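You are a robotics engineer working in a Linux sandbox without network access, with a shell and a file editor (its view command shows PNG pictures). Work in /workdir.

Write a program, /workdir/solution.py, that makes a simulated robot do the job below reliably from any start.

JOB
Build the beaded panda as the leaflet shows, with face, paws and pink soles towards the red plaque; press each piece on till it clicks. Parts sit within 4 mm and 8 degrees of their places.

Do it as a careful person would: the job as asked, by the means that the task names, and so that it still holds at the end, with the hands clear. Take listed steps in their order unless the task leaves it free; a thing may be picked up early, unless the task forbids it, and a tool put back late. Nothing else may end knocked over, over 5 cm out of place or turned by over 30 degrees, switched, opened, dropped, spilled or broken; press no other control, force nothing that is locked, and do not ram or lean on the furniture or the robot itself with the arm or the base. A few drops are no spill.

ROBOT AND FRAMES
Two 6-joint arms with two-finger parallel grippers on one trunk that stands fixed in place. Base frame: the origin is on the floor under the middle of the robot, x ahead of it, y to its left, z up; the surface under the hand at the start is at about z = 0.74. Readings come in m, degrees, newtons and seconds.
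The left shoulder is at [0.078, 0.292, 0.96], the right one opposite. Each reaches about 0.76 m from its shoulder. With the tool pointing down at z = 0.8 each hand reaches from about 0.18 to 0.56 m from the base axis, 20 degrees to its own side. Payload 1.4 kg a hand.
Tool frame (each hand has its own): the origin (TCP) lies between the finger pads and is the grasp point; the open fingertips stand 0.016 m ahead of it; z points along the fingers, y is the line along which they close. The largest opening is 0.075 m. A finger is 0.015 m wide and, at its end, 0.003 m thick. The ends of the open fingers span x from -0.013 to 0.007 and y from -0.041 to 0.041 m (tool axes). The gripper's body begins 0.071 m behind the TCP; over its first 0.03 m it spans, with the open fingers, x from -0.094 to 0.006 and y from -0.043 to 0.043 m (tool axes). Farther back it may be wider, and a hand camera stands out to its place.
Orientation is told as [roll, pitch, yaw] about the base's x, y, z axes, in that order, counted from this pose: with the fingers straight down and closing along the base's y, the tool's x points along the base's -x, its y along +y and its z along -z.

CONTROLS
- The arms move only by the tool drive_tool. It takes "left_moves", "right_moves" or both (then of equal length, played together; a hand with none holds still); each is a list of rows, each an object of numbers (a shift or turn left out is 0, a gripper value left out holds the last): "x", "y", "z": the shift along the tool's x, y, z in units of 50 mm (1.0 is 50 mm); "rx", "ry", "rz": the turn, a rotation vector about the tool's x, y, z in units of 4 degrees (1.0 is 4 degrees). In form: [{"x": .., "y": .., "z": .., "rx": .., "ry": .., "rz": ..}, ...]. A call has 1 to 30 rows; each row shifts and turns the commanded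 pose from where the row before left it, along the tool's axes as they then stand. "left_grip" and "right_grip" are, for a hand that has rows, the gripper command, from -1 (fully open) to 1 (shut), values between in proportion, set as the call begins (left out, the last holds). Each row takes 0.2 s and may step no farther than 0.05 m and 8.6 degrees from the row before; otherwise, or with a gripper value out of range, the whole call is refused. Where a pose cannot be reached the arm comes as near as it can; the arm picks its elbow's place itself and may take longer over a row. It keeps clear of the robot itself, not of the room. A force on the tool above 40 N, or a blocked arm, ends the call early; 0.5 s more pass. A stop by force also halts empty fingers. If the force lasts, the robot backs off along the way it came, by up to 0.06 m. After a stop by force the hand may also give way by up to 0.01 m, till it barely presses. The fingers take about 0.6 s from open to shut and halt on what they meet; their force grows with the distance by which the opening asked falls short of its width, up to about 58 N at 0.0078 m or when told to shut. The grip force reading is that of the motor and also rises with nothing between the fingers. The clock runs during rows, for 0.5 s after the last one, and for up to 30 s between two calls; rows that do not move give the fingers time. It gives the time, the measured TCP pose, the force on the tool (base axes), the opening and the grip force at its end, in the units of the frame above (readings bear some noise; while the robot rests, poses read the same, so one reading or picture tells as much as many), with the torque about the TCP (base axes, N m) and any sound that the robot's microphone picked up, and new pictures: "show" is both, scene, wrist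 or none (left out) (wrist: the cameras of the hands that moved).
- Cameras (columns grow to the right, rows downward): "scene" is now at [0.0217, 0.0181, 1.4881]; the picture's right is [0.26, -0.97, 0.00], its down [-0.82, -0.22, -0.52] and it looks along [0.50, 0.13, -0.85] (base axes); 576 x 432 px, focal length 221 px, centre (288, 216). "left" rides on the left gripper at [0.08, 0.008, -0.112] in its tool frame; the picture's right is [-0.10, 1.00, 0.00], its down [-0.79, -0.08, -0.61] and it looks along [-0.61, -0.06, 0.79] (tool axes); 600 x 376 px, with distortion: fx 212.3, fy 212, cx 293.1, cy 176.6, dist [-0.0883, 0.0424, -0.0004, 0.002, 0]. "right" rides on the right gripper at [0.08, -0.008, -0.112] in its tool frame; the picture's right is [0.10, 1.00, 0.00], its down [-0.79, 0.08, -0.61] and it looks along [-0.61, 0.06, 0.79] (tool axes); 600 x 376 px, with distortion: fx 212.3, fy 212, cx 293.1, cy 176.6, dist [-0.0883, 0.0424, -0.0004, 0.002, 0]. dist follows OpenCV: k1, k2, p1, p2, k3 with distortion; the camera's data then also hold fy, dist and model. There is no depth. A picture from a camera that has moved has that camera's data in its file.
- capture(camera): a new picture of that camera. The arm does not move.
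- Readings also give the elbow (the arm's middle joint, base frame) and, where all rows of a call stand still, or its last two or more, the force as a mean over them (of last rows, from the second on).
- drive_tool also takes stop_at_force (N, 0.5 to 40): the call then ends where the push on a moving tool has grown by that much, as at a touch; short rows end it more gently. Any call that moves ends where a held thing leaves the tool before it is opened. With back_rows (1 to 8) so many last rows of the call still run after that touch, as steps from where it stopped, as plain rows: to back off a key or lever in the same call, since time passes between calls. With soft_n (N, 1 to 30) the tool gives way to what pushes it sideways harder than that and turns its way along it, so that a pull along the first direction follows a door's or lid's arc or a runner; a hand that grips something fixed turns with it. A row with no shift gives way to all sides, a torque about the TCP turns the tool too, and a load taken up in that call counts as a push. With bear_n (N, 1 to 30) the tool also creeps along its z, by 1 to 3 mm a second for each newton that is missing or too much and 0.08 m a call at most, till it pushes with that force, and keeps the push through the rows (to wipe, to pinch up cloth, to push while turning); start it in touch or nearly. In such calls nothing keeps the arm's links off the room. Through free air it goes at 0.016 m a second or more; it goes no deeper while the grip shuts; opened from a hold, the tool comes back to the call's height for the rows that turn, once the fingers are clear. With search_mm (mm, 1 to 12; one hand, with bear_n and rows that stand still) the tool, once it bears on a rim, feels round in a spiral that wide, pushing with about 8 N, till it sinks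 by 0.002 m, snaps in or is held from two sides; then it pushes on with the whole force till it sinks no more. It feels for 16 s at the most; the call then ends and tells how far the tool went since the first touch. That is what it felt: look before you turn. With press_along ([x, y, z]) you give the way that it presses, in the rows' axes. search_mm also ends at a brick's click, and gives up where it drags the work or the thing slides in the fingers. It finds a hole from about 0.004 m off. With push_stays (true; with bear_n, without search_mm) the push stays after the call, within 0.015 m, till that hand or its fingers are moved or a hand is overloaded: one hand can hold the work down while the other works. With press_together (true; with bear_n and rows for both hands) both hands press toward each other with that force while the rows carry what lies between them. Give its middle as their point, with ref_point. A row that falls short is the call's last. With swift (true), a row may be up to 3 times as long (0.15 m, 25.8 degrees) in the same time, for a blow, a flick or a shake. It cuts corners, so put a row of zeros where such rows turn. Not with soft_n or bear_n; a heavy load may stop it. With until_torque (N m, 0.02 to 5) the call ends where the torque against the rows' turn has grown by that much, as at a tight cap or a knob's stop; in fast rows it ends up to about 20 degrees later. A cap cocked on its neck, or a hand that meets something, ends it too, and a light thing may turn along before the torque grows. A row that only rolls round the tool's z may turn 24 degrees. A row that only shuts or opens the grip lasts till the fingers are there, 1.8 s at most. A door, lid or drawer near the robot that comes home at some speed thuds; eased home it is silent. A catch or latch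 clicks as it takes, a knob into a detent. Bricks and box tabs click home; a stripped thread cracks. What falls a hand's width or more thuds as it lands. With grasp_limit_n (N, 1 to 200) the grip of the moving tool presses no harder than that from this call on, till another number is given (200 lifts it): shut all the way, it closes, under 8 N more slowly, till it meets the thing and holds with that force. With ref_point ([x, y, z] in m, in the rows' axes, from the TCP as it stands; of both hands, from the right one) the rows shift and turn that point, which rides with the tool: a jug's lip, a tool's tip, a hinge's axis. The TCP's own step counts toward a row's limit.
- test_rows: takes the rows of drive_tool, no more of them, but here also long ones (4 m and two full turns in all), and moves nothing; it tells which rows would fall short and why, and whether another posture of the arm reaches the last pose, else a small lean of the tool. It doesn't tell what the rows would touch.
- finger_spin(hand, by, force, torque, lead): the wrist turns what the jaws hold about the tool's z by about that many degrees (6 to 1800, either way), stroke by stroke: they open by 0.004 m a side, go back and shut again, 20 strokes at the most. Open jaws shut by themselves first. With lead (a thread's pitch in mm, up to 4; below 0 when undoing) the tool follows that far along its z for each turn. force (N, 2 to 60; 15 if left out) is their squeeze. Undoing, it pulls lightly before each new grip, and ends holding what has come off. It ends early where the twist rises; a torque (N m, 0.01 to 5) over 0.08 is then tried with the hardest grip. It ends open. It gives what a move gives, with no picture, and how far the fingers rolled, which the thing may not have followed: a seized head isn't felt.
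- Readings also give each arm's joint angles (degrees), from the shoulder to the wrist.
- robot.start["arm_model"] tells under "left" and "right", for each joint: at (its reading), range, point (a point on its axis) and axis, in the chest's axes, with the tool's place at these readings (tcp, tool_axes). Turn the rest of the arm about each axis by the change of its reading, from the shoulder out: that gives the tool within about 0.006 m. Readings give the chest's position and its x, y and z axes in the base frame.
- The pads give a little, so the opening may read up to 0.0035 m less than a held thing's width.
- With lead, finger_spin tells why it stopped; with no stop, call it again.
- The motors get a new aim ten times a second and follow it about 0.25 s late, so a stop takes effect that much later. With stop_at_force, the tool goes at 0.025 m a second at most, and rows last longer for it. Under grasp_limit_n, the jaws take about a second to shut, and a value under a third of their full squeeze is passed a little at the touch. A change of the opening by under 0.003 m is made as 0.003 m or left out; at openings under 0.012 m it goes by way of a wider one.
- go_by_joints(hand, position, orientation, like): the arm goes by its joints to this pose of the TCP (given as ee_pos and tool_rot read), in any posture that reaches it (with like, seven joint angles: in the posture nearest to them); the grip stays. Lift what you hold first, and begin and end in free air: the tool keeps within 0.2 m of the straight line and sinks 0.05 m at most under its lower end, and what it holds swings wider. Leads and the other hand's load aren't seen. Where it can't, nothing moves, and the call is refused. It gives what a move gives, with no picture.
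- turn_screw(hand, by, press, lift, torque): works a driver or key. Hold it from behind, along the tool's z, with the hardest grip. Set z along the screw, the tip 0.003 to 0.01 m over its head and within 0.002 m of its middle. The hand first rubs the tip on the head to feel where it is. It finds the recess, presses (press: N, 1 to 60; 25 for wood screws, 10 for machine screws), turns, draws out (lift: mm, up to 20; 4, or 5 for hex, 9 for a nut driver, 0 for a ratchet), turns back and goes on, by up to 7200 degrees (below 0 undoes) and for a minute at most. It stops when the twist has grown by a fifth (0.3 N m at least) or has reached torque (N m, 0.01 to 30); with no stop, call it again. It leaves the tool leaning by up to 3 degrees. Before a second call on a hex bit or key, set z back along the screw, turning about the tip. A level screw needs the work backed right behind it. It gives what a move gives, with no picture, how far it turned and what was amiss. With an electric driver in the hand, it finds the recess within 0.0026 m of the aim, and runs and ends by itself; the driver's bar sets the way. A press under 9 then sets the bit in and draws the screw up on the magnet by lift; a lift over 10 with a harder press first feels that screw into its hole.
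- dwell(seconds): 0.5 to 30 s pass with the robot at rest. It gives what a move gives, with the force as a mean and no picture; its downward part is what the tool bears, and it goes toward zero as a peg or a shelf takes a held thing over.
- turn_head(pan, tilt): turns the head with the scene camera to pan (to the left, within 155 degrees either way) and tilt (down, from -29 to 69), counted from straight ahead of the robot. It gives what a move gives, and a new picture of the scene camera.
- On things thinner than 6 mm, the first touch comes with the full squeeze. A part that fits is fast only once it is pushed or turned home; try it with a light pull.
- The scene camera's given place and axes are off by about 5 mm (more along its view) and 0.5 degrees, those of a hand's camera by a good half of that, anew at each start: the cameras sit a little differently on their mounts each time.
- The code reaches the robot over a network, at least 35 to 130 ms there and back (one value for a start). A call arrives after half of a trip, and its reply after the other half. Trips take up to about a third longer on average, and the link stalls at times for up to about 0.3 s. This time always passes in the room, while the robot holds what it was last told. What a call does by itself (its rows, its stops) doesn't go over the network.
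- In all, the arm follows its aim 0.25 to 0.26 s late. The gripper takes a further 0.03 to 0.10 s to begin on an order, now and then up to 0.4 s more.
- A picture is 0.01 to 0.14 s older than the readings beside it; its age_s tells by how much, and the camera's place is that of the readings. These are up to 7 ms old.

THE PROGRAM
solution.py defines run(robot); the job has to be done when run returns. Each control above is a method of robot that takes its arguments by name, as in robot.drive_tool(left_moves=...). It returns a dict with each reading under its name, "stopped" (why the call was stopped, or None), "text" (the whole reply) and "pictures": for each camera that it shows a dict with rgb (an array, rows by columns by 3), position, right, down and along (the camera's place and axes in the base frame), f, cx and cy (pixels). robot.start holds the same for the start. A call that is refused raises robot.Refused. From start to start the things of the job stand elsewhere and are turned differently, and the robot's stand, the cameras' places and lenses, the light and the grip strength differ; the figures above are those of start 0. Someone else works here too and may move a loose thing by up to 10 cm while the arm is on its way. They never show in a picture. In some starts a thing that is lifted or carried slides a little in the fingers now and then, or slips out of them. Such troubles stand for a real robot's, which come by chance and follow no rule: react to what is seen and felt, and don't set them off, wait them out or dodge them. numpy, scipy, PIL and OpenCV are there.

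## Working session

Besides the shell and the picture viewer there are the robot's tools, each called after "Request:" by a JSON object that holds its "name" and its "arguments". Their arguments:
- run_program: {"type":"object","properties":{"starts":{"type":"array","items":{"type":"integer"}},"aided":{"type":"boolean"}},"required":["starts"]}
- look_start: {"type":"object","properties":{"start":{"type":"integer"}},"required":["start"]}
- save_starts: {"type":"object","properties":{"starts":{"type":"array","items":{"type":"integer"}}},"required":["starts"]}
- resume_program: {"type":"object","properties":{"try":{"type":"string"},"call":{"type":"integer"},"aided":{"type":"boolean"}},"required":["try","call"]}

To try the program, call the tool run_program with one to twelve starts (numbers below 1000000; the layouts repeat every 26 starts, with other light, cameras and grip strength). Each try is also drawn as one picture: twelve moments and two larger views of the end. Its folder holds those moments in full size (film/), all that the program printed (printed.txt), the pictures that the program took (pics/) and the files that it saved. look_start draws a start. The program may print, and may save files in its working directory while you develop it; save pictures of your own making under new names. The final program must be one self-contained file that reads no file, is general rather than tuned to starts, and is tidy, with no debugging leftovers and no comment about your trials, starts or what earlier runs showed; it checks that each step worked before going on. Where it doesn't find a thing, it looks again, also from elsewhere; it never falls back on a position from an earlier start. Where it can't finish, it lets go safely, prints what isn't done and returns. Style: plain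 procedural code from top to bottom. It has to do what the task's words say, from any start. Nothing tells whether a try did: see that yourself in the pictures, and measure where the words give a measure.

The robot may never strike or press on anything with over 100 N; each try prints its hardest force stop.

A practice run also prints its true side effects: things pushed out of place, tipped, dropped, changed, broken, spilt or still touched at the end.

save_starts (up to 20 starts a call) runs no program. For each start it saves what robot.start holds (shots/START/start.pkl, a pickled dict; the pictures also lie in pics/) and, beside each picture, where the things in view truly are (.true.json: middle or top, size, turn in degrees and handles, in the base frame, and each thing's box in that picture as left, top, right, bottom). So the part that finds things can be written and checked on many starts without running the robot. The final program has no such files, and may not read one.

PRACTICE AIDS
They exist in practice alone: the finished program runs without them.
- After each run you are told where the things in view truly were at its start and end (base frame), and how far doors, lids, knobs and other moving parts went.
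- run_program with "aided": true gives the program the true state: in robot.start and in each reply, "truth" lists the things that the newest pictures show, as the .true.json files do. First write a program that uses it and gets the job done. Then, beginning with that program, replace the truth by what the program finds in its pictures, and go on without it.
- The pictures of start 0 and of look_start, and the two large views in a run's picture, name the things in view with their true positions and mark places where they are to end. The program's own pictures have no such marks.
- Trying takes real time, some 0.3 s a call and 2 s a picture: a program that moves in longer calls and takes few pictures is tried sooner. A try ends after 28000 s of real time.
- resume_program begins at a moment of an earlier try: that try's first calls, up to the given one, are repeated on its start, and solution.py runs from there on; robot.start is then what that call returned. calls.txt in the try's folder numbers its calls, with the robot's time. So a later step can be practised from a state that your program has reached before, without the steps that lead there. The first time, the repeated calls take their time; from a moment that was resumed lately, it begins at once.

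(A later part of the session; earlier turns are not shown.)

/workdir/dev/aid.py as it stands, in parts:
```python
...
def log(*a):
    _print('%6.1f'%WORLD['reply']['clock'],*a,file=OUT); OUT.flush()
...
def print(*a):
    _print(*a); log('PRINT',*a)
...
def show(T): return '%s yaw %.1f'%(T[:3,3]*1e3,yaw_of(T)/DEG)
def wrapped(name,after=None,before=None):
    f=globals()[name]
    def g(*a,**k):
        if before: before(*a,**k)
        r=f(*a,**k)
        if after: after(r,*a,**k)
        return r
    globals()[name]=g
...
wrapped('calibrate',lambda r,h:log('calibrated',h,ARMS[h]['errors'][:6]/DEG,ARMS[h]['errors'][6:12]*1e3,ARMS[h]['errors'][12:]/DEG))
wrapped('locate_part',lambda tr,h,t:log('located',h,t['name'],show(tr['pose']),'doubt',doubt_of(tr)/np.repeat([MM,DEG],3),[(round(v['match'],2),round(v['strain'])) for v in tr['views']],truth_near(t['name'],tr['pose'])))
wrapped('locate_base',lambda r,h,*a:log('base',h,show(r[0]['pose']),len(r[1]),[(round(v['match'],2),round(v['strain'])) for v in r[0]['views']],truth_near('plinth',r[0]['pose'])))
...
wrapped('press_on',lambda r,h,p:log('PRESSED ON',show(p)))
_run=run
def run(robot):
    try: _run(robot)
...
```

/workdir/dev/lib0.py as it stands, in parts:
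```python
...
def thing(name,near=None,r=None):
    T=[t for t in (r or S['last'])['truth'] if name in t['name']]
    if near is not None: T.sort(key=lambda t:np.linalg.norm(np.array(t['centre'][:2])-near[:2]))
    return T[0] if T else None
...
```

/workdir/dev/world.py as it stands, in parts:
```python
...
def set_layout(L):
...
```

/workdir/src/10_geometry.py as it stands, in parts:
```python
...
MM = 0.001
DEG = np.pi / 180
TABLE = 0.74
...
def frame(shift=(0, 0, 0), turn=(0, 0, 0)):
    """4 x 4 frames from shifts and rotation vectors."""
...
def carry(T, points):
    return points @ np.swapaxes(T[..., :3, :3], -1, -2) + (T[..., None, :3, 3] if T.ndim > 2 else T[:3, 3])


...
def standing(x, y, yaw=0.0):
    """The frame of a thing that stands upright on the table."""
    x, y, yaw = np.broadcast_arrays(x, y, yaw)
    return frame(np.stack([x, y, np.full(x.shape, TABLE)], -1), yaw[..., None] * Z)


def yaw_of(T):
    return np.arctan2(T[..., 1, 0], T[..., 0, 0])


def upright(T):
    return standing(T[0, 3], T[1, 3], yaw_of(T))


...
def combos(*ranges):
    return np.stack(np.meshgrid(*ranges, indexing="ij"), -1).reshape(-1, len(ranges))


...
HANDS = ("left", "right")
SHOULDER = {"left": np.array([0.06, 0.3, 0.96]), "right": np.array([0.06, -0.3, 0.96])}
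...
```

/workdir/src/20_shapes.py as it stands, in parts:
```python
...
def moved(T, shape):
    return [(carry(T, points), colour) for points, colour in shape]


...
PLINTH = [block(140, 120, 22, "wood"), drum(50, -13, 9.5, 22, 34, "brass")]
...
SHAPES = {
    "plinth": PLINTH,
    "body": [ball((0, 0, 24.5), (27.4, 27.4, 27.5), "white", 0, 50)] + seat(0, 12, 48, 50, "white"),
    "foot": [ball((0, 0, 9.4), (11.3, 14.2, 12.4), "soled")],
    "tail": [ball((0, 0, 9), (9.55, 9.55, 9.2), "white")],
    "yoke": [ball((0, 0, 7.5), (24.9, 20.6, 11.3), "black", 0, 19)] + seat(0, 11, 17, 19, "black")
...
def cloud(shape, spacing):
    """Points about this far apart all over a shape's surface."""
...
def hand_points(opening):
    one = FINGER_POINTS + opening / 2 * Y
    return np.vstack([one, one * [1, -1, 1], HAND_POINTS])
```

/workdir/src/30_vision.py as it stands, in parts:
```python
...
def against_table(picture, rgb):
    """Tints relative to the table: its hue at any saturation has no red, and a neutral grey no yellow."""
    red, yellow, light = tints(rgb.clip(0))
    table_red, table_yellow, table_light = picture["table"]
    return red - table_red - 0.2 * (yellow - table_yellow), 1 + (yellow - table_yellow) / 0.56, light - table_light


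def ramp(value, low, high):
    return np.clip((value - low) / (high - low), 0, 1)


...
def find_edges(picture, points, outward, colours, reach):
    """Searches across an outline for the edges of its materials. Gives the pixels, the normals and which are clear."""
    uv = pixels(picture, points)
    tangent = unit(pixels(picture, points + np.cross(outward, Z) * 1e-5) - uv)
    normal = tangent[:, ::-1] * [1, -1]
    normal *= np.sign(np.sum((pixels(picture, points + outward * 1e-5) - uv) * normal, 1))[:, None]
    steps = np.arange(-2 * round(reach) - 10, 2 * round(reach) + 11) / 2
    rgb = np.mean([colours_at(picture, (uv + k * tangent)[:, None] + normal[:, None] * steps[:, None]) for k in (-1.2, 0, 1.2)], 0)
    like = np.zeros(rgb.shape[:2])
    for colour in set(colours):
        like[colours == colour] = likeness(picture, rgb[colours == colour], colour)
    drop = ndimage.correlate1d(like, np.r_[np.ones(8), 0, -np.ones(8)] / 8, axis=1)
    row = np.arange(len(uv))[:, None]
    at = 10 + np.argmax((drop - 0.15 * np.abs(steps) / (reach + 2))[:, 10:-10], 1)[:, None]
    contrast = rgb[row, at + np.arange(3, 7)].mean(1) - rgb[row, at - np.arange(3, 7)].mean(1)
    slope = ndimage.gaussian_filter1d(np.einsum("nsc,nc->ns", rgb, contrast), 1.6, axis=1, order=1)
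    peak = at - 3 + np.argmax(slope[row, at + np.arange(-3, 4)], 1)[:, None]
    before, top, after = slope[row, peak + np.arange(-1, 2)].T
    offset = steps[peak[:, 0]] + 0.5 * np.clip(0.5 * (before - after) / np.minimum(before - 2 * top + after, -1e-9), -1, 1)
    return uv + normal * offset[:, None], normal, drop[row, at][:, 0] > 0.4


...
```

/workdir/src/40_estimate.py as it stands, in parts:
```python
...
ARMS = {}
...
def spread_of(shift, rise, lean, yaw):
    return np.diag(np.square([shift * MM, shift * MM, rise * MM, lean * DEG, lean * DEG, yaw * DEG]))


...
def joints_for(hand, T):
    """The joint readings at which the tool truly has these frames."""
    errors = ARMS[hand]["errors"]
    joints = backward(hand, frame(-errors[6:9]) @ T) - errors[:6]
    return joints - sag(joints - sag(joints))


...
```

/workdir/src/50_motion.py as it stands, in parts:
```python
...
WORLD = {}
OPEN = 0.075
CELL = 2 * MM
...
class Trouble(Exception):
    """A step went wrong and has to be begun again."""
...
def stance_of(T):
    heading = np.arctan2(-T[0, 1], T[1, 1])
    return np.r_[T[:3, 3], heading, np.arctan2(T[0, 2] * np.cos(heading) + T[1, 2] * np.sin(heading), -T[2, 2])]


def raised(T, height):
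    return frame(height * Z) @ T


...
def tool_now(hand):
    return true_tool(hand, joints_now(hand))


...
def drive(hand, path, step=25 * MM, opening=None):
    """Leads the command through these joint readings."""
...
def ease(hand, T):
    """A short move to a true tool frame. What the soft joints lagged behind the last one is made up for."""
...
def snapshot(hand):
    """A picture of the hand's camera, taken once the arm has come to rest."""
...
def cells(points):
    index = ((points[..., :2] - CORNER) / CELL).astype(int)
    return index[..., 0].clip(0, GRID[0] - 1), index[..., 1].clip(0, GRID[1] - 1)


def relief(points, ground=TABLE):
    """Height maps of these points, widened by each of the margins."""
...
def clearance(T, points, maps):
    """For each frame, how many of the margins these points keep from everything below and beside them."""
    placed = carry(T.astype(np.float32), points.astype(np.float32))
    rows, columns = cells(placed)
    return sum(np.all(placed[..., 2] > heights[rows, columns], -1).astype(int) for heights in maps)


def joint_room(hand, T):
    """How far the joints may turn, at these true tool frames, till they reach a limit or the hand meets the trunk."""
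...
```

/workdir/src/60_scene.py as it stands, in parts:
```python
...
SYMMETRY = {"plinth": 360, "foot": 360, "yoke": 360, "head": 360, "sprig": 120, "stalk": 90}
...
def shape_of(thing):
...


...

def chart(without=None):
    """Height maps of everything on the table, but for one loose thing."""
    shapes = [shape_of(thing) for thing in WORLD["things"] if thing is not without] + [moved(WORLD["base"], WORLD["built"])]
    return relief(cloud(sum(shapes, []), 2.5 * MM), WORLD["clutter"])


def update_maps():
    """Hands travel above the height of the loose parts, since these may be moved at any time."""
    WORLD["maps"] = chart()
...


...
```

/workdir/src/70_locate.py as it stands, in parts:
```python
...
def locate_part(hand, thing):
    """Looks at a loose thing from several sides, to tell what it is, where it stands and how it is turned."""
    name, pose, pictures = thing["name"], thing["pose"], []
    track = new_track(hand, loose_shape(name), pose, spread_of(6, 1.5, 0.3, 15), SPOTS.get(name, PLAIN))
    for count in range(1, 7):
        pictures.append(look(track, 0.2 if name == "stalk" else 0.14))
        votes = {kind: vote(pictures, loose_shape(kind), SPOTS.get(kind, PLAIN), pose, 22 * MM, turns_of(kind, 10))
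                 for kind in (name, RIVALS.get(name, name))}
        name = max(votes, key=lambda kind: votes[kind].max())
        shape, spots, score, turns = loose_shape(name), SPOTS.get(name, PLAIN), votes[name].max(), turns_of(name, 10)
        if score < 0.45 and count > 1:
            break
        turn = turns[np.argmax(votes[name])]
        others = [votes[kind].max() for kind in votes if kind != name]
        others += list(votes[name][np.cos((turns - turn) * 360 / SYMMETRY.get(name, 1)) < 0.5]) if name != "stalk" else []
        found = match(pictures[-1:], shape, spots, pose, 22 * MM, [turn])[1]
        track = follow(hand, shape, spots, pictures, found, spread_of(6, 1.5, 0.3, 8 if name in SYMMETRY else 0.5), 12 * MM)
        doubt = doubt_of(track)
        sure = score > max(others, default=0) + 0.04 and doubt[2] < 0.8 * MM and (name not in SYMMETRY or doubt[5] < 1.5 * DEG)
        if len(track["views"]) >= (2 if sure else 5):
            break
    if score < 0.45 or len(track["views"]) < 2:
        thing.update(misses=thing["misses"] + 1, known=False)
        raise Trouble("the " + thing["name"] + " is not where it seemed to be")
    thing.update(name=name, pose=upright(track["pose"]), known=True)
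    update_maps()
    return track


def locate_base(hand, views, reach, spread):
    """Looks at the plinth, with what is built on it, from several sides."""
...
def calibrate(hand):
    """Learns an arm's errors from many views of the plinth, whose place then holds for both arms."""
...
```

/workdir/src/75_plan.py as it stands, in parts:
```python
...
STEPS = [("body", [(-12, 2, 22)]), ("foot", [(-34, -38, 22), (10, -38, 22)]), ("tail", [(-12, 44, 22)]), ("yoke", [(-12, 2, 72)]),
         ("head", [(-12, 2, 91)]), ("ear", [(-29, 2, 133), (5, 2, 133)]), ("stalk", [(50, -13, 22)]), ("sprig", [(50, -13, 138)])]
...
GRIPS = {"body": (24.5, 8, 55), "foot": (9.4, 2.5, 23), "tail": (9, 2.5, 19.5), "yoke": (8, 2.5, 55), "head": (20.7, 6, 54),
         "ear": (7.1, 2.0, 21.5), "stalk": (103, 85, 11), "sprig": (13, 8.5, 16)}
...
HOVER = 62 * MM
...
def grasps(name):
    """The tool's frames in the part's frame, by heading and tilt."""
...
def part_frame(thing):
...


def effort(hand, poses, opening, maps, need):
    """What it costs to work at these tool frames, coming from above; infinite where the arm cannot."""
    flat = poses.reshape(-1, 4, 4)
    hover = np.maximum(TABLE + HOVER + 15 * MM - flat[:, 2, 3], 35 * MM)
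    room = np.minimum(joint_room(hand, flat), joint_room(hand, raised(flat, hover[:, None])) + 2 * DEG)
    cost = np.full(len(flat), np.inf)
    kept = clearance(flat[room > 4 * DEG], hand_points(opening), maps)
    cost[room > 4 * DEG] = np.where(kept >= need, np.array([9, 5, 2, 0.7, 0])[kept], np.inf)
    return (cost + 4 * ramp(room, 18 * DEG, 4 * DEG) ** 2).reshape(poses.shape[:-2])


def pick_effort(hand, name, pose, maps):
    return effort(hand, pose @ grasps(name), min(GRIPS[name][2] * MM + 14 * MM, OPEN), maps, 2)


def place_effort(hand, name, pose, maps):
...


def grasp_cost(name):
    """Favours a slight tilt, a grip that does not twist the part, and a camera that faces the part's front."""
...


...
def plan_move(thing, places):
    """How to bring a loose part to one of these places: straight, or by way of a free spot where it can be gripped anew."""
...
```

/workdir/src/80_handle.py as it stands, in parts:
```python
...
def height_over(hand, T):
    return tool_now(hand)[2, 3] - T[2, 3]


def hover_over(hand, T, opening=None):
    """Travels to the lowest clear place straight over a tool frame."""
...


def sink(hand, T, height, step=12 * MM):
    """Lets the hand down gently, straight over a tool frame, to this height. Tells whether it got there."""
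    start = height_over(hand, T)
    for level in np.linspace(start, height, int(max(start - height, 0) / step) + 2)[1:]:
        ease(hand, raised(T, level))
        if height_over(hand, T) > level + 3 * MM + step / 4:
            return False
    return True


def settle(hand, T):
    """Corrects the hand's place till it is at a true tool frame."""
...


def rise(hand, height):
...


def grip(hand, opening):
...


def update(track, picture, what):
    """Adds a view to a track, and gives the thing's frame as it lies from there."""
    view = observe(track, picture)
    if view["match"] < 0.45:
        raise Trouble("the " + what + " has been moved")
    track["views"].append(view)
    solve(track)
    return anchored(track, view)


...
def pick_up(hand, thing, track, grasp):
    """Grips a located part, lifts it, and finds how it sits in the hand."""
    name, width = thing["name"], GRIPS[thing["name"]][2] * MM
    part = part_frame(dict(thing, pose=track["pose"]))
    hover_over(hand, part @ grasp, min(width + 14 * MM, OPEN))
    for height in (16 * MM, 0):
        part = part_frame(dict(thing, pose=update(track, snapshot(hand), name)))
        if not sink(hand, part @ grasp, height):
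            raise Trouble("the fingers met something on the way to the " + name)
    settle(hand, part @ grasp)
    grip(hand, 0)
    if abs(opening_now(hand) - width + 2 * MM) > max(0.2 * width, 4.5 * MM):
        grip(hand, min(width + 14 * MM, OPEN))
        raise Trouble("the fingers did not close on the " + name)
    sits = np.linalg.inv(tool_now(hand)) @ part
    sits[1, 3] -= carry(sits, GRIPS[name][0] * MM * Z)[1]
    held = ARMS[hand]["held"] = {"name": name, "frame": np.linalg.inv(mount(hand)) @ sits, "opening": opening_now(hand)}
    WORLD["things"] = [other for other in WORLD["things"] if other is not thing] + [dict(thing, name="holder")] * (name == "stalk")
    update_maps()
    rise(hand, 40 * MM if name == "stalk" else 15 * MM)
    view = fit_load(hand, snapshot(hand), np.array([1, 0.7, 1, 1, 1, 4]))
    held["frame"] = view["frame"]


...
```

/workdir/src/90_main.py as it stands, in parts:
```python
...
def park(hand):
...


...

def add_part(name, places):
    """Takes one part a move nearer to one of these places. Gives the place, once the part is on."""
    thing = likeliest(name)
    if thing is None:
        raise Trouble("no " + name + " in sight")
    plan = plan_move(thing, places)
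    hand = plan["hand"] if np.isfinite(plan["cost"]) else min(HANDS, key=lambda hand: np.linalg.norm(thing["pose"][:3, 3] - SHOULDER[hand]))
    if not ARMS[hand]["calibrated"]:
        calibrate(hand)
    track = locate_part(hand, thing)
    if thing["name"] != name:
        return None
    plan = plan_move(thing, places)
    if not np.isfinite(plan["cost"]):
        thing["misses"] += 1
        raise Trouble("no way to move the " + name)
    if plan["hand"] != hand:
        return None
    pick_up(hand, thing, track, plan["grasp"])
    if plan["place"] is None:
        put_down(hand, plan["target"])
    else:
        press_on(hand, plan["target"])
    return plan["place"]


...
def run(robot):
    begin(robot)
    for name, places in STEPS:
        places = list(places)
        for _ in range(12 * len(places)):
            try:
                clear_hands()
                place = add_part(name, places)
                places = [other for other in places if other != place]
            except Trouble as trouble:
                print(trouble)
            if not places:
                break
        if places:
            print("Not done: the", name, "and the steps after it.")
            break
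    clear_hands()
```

View /tmp/m.png

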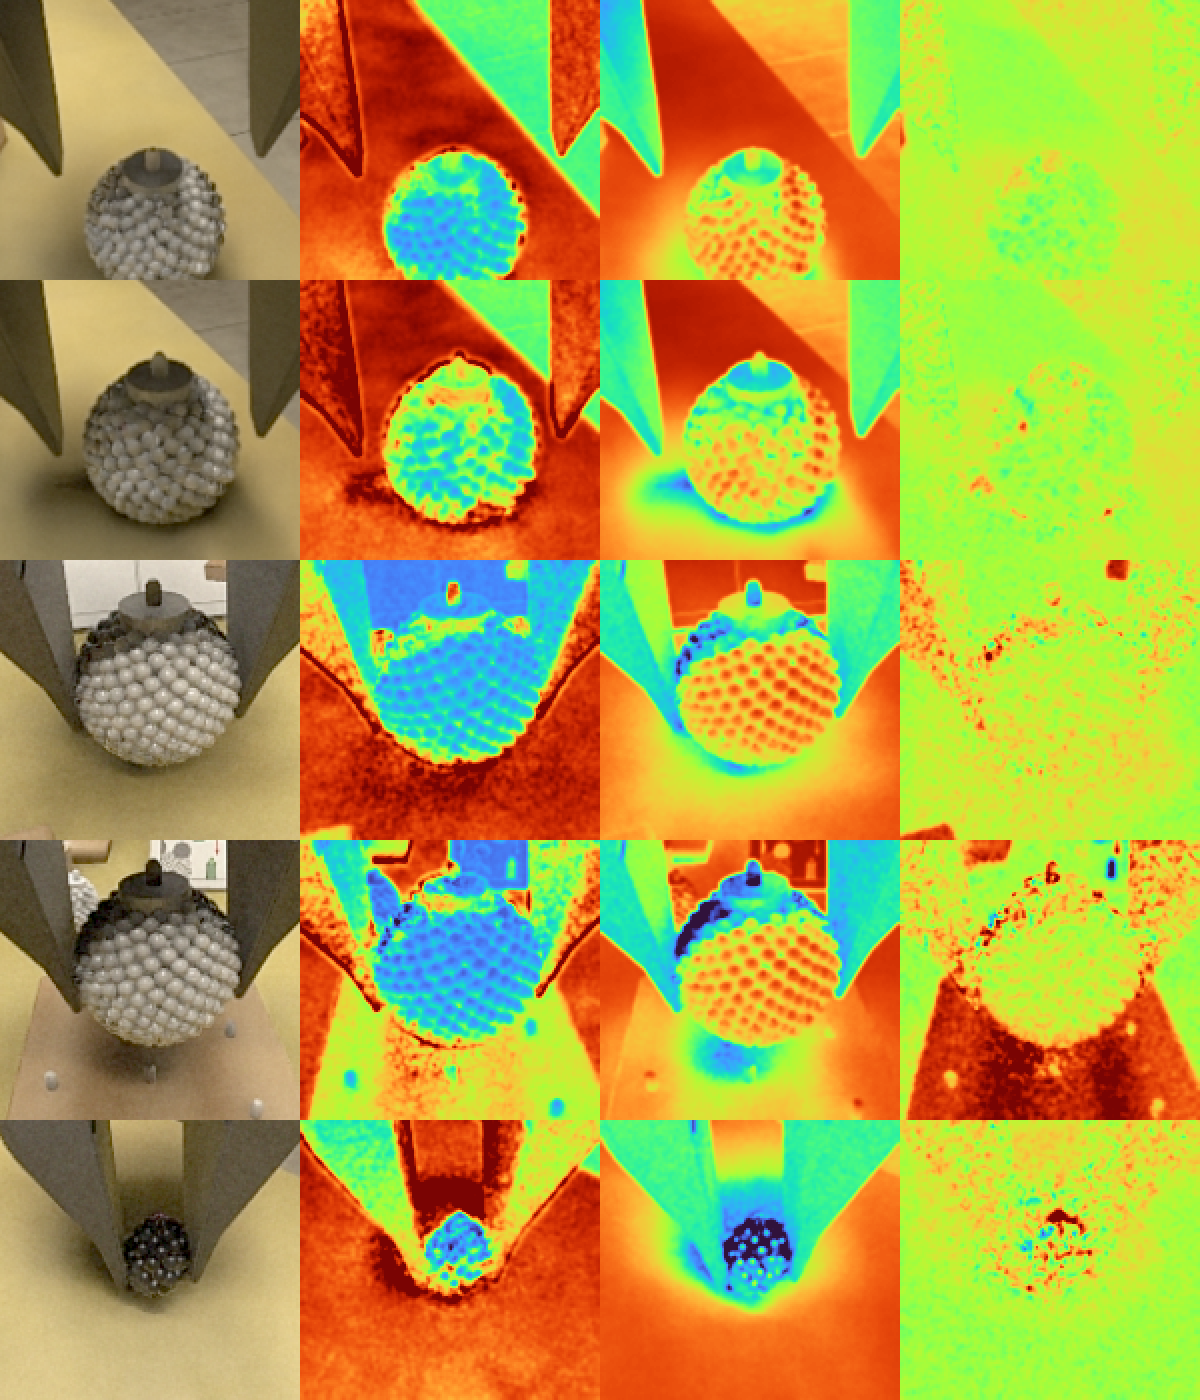

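```bash
cd /workdir; python3 - <<'E'
p='src/30_vision.py'; s=open(p).read()
s=s.replace('''    drop = ndimage.correlate1d(like, np.r_[np.ones(8), 0, -np.ones(8)] / 8, axis=1)
''','''    stair = np.r_[np.ones(8), 0, -np.ones(8)] / 8
    drop = ndimage.correlate1d(like, stair, axis=1)
    if reach <= 7:
        # In the hand's shadow a material loses its look; close to the outline any marked change of tint will do.
        red, yellow, light = (ndimage.correlate1d(tint, stair, axis=1) for tint in against_table(picture, rgb))
        change = np.linalg.norm([2 * red, np.minimum(yellow, 0), 0.4 * np.minimum(light, 0)], axis=0)
        drop = np.maximum(drop, np.tanh(1.5 * change) * (colours != "wood")[:, None])
''')
open(p,'w').write(s)

p='src/75_plan.py'; s=open(p).read()
a=s.index('def effort('); b=s.index('def pick_effort(')
s=s[:a]+'''def stretch(hand, poses):
    """What it costs the arm to come down to these tool frames; infinite where it cannot."""
    hover = np.maximum(TABLE + HOVER + 15 * MM - poses[..., 2:3, 3], 35 * MM)
    room = np.minimum(joint_room(hand, poses), joint_room(hand, raised(poses, hover)) + 2 * DEG)
    return np.where(room > 4 * DEG, 4 * ramp(room, 18 * DEG, 4 * DEG) ** 2, np.inf)


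def crowding(poses, opening, maps, need):
    kept = clearance(poses, hand_points(opening), maps)
    return np.where(kept >= need, np.array([9, 4, 1.5, 0.6, 0])[kept], np.inf)


def effort(hand, poses, opening, maps, need):
    cost = stretch(hand, poses)
    cost[np.isfinite(cost)] += crowding(poses[np.isfinite(cost)], opening, maps, need)
    return cost


'''+s[b:]
s+='''

def building_effort(bases, steps):
    """What it costs to press the parts of these steps on, with the plinth at each of these frames."""
    built, total = WORLD["built"], 0
    for name, places in steps:
        for place in np.array(places) * MM:
            poses = frame(place) @ grasps(name)
            maps = relief(cloud(moved(standing(0.5, 0), built), 2.5 * MM))
            cost = crowding(standing(0.5, 0) @ poses, GRIPS[name][2] * MM + 6 * MM, maps, 1) + grasp_cost(name)
            usable = cost < cost.min() + 6
            usable[1::2] &= usable.sum() < 60
            total += np.min([stretch(hand, bases[:, None] @ poses[usable]) + cost[usable] for hand in HANDS], (0, 2)).clip(max=40)
            built = built + moved(frame(place), SHAPES[name])
    return total


def plan_shift(steps):
    """A way to slide the plinth, by the body, to where the parts of these steps go on with less effort; none if it may stay."""
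    body, base = frame(np.array(STEPS[0][1][0]) * MM), WORLD["base"]
    room = ndimage.distance_transform_edt((chart(base=False)[0] < TABLE + 1 * MM) & WORLD["tabletop"]) * CELL
    moves = combos(np.arange(-120, 121, 20) * MM, np.arange(-120, 121, 20) * MM, np.array([-90, -65, -45, -26, -13, 0, 13, 26, 45, 65, 90]) * DEG)
    lengths = np.hypot(*moves.T[:2])
    moves, lengths = moves[np.argsort(lengths + 0.05 * np.abs(moves[:, 2]))], lengths[np.argsort(lengths + 0.05 * np.abs(moves[:, 2]))]
    shares = moves[:, None] * np.linspace(0, 1, 11)[:, None]
    ways = frame(shares * [1, 1, 0]) @ base @ body @ frame(turn=shares * Z) @ np.linalg.inv(body)
    free = room[cells(carry(ways, cloud(PLINTH[:1], 12 * MM)))].min(-1)
    clear = np.all(free >= np.minimum(free[0, 0], 12 * MM), 1) & (ways[:, -1, 0, 3] > 0.3)
    costs = (4 + 15 * lengths + 1.5 * np.abs(moves[:, 2]) + 2 * ((lengths > 42 * MM) | (np.abs(moves[:, 2]) > 27 * DEG)))[clear]
    costs[0] = 0
    ways = ways[clear]
    costs += building_effort(ways[:, -1], steps)
    poses = body @ grasps("body")
    for index in np.argsort(costs)[:min(np.sum(costs < costs[0]), 30)]:
        efforts = np.array([pick_effort(hand, "body", base @ body, WORLD["maps"]) + grasp_cost("body")
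                            + stretch(hand, ways[index, 5::5, None, None] @ poses).sum(0) for hand in HANDS])
        hand, heading, tilt = np.unravel_index(np.argmin(efforts), efforts.shape)
        if efforts.min() < 8:
            return {"hand": HANDS[hand], "grasp": poses[heading, tilt], "way": np.linalg.inv(base) @ ways[index]}
    return None
'''
open(p,'w').write(s)

p='src/60_scene.py'; s=open(p).read()
s=s.replace('''def chart(without=None):
    """Height maps of everything on the table, but for one loose thing."""
    shapes = [shape_of(thing) for thing in WORLD["things"] if thing is not without] + [moved(WORLD["base"], WORLD["built"])]''','''def chart(without=None, base=True):
    """Height maps of everything on the table, but for one loose thing or the plinth."""
    shapes = [shape_of(thing) for thing in WORLD["things"] if thing is not without] + [moved(WORLD["base"], WORLD["built"])] * base''')
open(p,'w').write(s)

p='src/80_handle.py'; s=open(p).read()
s=s.replace('''    start = height_over(hand, T)
    for level in np.linspace(start, height, int(max(start - height, 0) / step) + 2)[1:]:
        ease(hand, raised(T, level))
        if height_over(hand, T) > level + 3 * MM + step / 4:
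            return False
    return True
''','''    start, lagging = height_over(hand, T), 0
    for level in np.linspace(start, height, int(max(start - height, 0) / step) + 2)[1:]:
        ease(hand, raised(T, level))
        lagging = lagging + 1 if height_over(hand, T) > level + 1 * MM + step / 3 else 0
        if lagging > 1:
            return False
    return True
''')
s=s.replace('''view["match"] < 0.45:
        raise Trouble("the " + what''','''view["match"] < 0.35:
        raise Trouble("the " + what''')
s=s.replace('''    rise(hand, 40 * MM if name == "stalk" else 15 * MM)
''','''    rise(hand, 45 * MM)
''')
s+='''

def slide_base(hand, grasp, way):
    """Takes the plinth by the body and slides it along a way."""
    track = locate_base(hand, 2, 20 * MM, spread_of(3, 1, 0.2, 2))[0]
    hover_over(hand, track["pose"] @ grasp, OPEN)
    base = update(track, snapshot(hand), "plinth")
    if not sink(hand, base @ grasp, 0):
        raise Trouble("the fingers met something on the way to the body")
    settle(hand, base @ grasp)
    grip(hand, 0)
    try:
        drive(hand, list(joints_for(hand, raised(base @ way @ grasp, 3 * MM))), 8 * MM)
        ease(hand, base @ way[-1] @ grasp)
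    finally:
        grip(hand, OPEN)
        WORLD.update(base=upright(tool_now(hand) @ np.linalg.inv(grasp)), base_known=False)
        update_maps()
'''
open(p,'w').write(s)

p='src/90_main.py'; s=open(p).read()
s=s.replace('''def add_part(name, places):''','''def nearest_hand(pose):
    return min(HANDS, key=lambda hand: np.linalg.norm(pose[:3, 3] - SHOULDER[hand]))


def ready(hand):
    if not ARMS[hand]["calibrated"]:
        calibrate(hand)
    return hand


def arrange_base(steps):
    """Makes sure of the plinth's place, and slides it to where the hands get at it if the body is there to hold it by."""
    if not WORLD["base_known"]:
        hand = ready(nearest_hand(WORLD["base"]))
        if not WORLD["base_known"]:
            locate_base(hand, 2, 25 * MM, spread_of(5, 1, 0.2, 4))
    plan = plan_shift(steps[:3]) if steps[0][0] in ("foot", "tail") else None
    if plan:
        slide_base(ready(plan["hand"]), plan["grasp"], plan["way"])
    return plan is None


def add_part(name, places):''')
s=s.replace('''    hand = plan["hand"] if np.isfinite(plan["cost"]) else min(HANDS, key=lambda hand: np.linalg.norm(thing["pose"][:3, 3] - SHOULDER[hand]))
    if not ARMS[hand]["calibrated"]:
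        calibrate(hand)
''','''    hand = ready(plan["hand"] if np.isfinite(plan["cost"]) else nearest_hand(thing["pose"]))
''')
s=s.replace('''def ready(hand):
    if not''','''def ready(hand):
    """Gets the other hand out of the way, and this one calibrated."""
    park(HANDS[1 - HANDS.index(hand)])
    if not''')
s=s.replace('''    for name, places in STEPS:
        places = list(places)''','''    for index, (name, places) in enumerate(STEPS):
        places = list(places)''')
s=s.replace('''                place = add_part(name, places)
                places = [other for other in places if other != place]
''','''                if arrange_base([(name, places)] + STEPS[index + 1:]):
                    place = add_part(name, places)
                    places = [other for other in places if other != place]
''')
open(p,'w').write(s)

p='src/70_locate.py'; s=open(p).read()
s=s.replace('doubt[2] < 0.8 * MM and (name not in SYMMETRY or doubt[5] < 1.5 * DEG)','doubt[2] < 1.1 * MM and (name not in SYMMETRY or doubt[5] < 1.8 * DEG)')
open(p,'w').write(s)

p='dev/aid.py'; s=open(p).read()
s=s.replace("round(v['match'],2)","round(float(v['match']),2)")
s=s.replace('''_run=run
''','''wrapped('plan_shift',lambda p,*a:p and log('shift',p['hand'],stance_of(p['grasp'])[3:]/DEG,show(p['way'][-1])))
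SHOTS=open('shots.pkl','wb')
def _shot(P,h):
    pickle.dump(dict({k:v for k,v in P.items() if k not in ('rgb','hidden','maps')},hand=h,t=WORLD['reply']['clock'],png=cv2.imencode('.png',P['rgb'][...,::-1])[1],truth=WORLD['reply'].get('truth'),
        arm={k:v for k,v in ARMS[h].items()},base=WORLD['base']),SHOTS); SHOTS.flush()
wrapped('snapshot',_shot)
_run=run
''')
open(p,'w').write(s)
E
cat > /tmp/t3.py <<'E'
exec(open('/workdir/dev/world.py').read())
for L in range(int(sys.argv[1]),26,2):
    set_layout(L); out=[]; t0=time.time(); b0=WORLD['base']
    for index,(name,places) in enumerate(STEPS):
        places=list(places)
        while places:
            while name in ('foot','tail'):
                update_maps(); sh=plan_shift(([(name,places)]+STEPS[index+1:])[:3])
                if not sh: break
                b=WORLD['base']; WORLD['base']=b@sh['way'][-1]; out.append('[%s %d,%d,%d]'%(sh['hand'][0],*(WORLD['base']-b)[:2,3]*1e3,round(yaw_of(sh['way'][-1])/DEG)))
            th=[t for t in WORLD['things'] if t['name']==name]
            if not th: out.append(name+':none'); pl=places[0]
            else:
                th=th[0]; p=plan_move(th,places); s=''
                if p['place'] is None and np.isfinite(p['cost']):
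                    s=p['hand'][0]+'%.0f>'%p['cost']; th['pose']=p['target']; p=plan_move(th,places)
                m=chart(th)
                if not np.isfinite(p['cost']):
                    s+='PICK' if not any(np.isfinite(pick_effort(h,name,part_frame(th),m)+grasp_cost(name)).any() for h in HANDS) else 'PLACE' if not any(np.isfinite(place_effort(h,name,WORLD['base']@frame(np.array(pl)*MM),m)+grasp_cost(name)).any() for h in HANDS for pl in places) else 'X'
                out.append('%s:%s%s%.0f'%(name[:2],s,p['hand'][0],p['cost'])); pl=p['place'] or places[0]
                WORLD['things']=[t for t in WORLD['things'] if t is not th]
            places.remove(pl); WORLD['built']+=moved(frame(np.array(pl)*MM),SHAPES[name])
    print('%2d'%L,'(%3d,%3d,%4d)'%(*b0[:2,3]*1e3,yaw_of(b0)/DEG),' '.join(out),'%.0fs'%(time.time()-t0),flush=True)
E
(OMP_NUM_THREADS=1 python3 /tmp/t3.py 0 > /tmp/o0 2>&1 & OMP_NUM_THREADS=1 python3 /tmp/t3.py 1 > /tmp/o1 2>&1; wait); cat /tmp/o0 /tmp/o1 | sort -n
```

```text
 0 (444,236,  13) bo:l0 fo:l6 fo:l7 ta:l2 yo:r5>l0 he:l1 ea:l2 ea:r5>l1 st:l0 sp:l0 7s
 1 (501, 23,-102) bo:l0 [l -37,0,13] fo:l8>r4 fo:l6 ta:r7>l5 yo:r0 he:l3 ea:l1 ea:r1 st:r0 sp:l0 6s
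 2 (558,170,-133) bo:l0 [l -41,2,-13] fo:l7>l2 fo:l8>l2 ta:l2 yo:r4>l0 he:l0 ea:l1 ear:none st:l1 sp:l0 7s
 3 (406,110, -76) bo:l0 fo:r4 fo:l5 ta:l2 yo:l0 he:l3 ea:l1 ea:l4 st:r0 sp:l0 6s
 4 (468, 47,  15) bo:l0 fo:l9>r5 fo:l18>l8 ta:l2 yo:r1 he:l1 ea:l1 ea:l4 st:r2 sp:l1 5s
 5 (477, 48, -89) bo:l0 fo:l9>l4 fo:r12>l4 ta:r9>l5 yo:r9>l0 he:l0 ea:r1 ea:l1 st:r0 sp:r2 5s
 6 (561,109, -94) bo:l0 [l -100,39,0] fo:l8>r4 fo:r8>l4 ta:PICKlinf yo:l2 he:l0 ea:l1 ea:l1 st:r1 sp:l1 12s
 7 (509, 72,  86) bo:l0 [l 8,-14,-90] fo:r4 fo:r7 ta:l2 yo:l0 he:l4 ea:r2 ea:l1 st:r2 sp:l2 3s
 8 (489,223,-102) bo:l0 fo:l8>l4 fo:l5 ta:l2 yo:l0 he:l2 ea:l3 ea:l1 st:l0 sp:l1 3s
 9 (533,168, -89) bo:l0 [l -34,0,26] fo:l4 fo:r4 ta:l2 yo:r4>l0 he:l1 ea:l1 ea:l1 st:r2 sp:l1 6s
10 (549,205,  94) bo:l0 [l -17,0,-13] fo:l9 fo:l16>l7 ta:l3 yo:l0 he:l1 ea:l1 ea:l3 st:l2 sp:l0 4s
11 (448, 60, 100) bo:l0 fo:l5 fo:r13>l8 ta:r1 yo:r2 he:l2 ea:r1 ea:l1 st:r2 sp:r1 6s
12 (535,130, -89) bo:l0 [l -17,19,13] fo:l4 fo:r4 ta:l4 yo:r5>l0 he:l2 ea:l1 ea:r7>l1 st:l0 sp:r2 4s
13 (590, 99,-175) bo:l1 [l -79,-19,0] fo:l4 fo:r8>l4 ta:l6>r2 yo:l0 he:PICKlinf ea:r3 ea:l3 st:r1 sp:l0 10s
14 (452, 19,-135) bo:l0 fo:r4 fo:l4 ta:r8 yo:r4>l0 he:l0 ea:l1 ea:r2 st:r0 sp:r0 6s
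15 (530,176, -58) bo:l1 fo:l5 fo:l4 ta:l9>l4 yo:r4>l0 he:l3 ea:l1 ea:l1 st:l3 sp:l1 6s
16 (445, 10, -13) bo:r2 fo:l8 fo:l8>r4 ta:l2 yo:l4>l0 he:r2 ea:r1 ea:r2 st:r0 sp:r0 5s
17 (509,160,   3) bo:l0 fo:l5 fo:r10>l5 ta:l2 yo:l0 he:l3 ea:l2 ea:l2 st:l0 sp:l2 4s
18 (475,261,  25) bo:l0 fo:l5 fo:l5 ta:l2 yo:r4>l0 he:l2 ea:l1 ea:l1 st:l0 sp:l7 6s
19 (404,217, -87) bo:l0 fo:l4 fo:r10>l5 ta:l2 yo:l0 he:l0 ea:l1 ea:l1 st:l0 sp:l3 5s
20 (379,159, 170) bo:l0 fo:l5 fo:l5 ta:l2 yo:l4 he:l1 ea:l1 ea:l2 st:r1 sp:l0 5s
21 (500, 91, -15) bo:l0 fo:l5 fo:l8>r4 ta:l3 yo:r4>l0 he:l0 ea:l1 ear:none st:r2 sp:l1 6s
22 (347,135,  96) bo:l0 [l -11,-6,65] fo:r8>l2 fo:r8>l4 ta:l2 yo:l0 he:l2 ea:r1 ea:l2 st:r0 sp:l1 6s
23 (479,185,-165) bo:l0 fo:l2 fo:l4 ta:l6>l2 yo:l0 he:l0 ea:l1 ea:l1 st:l1 sp:r2 6s
24 (559, 94, -33) bo:l0 [l -40,0,0] fo:r5 fo:l5 ta:r7>l2 yo:r4>l0 he:l1 ea:l1 ea:l1 st:l1 sp:r2 5s
25 (539, 75, -82) bo:l0 [l -34,1,26] fo:l4 fo:l6 ta:r9>l2 yo:r1 he:l1 ea:l1 ea:l1 st:r1 sp:l1 3s
```

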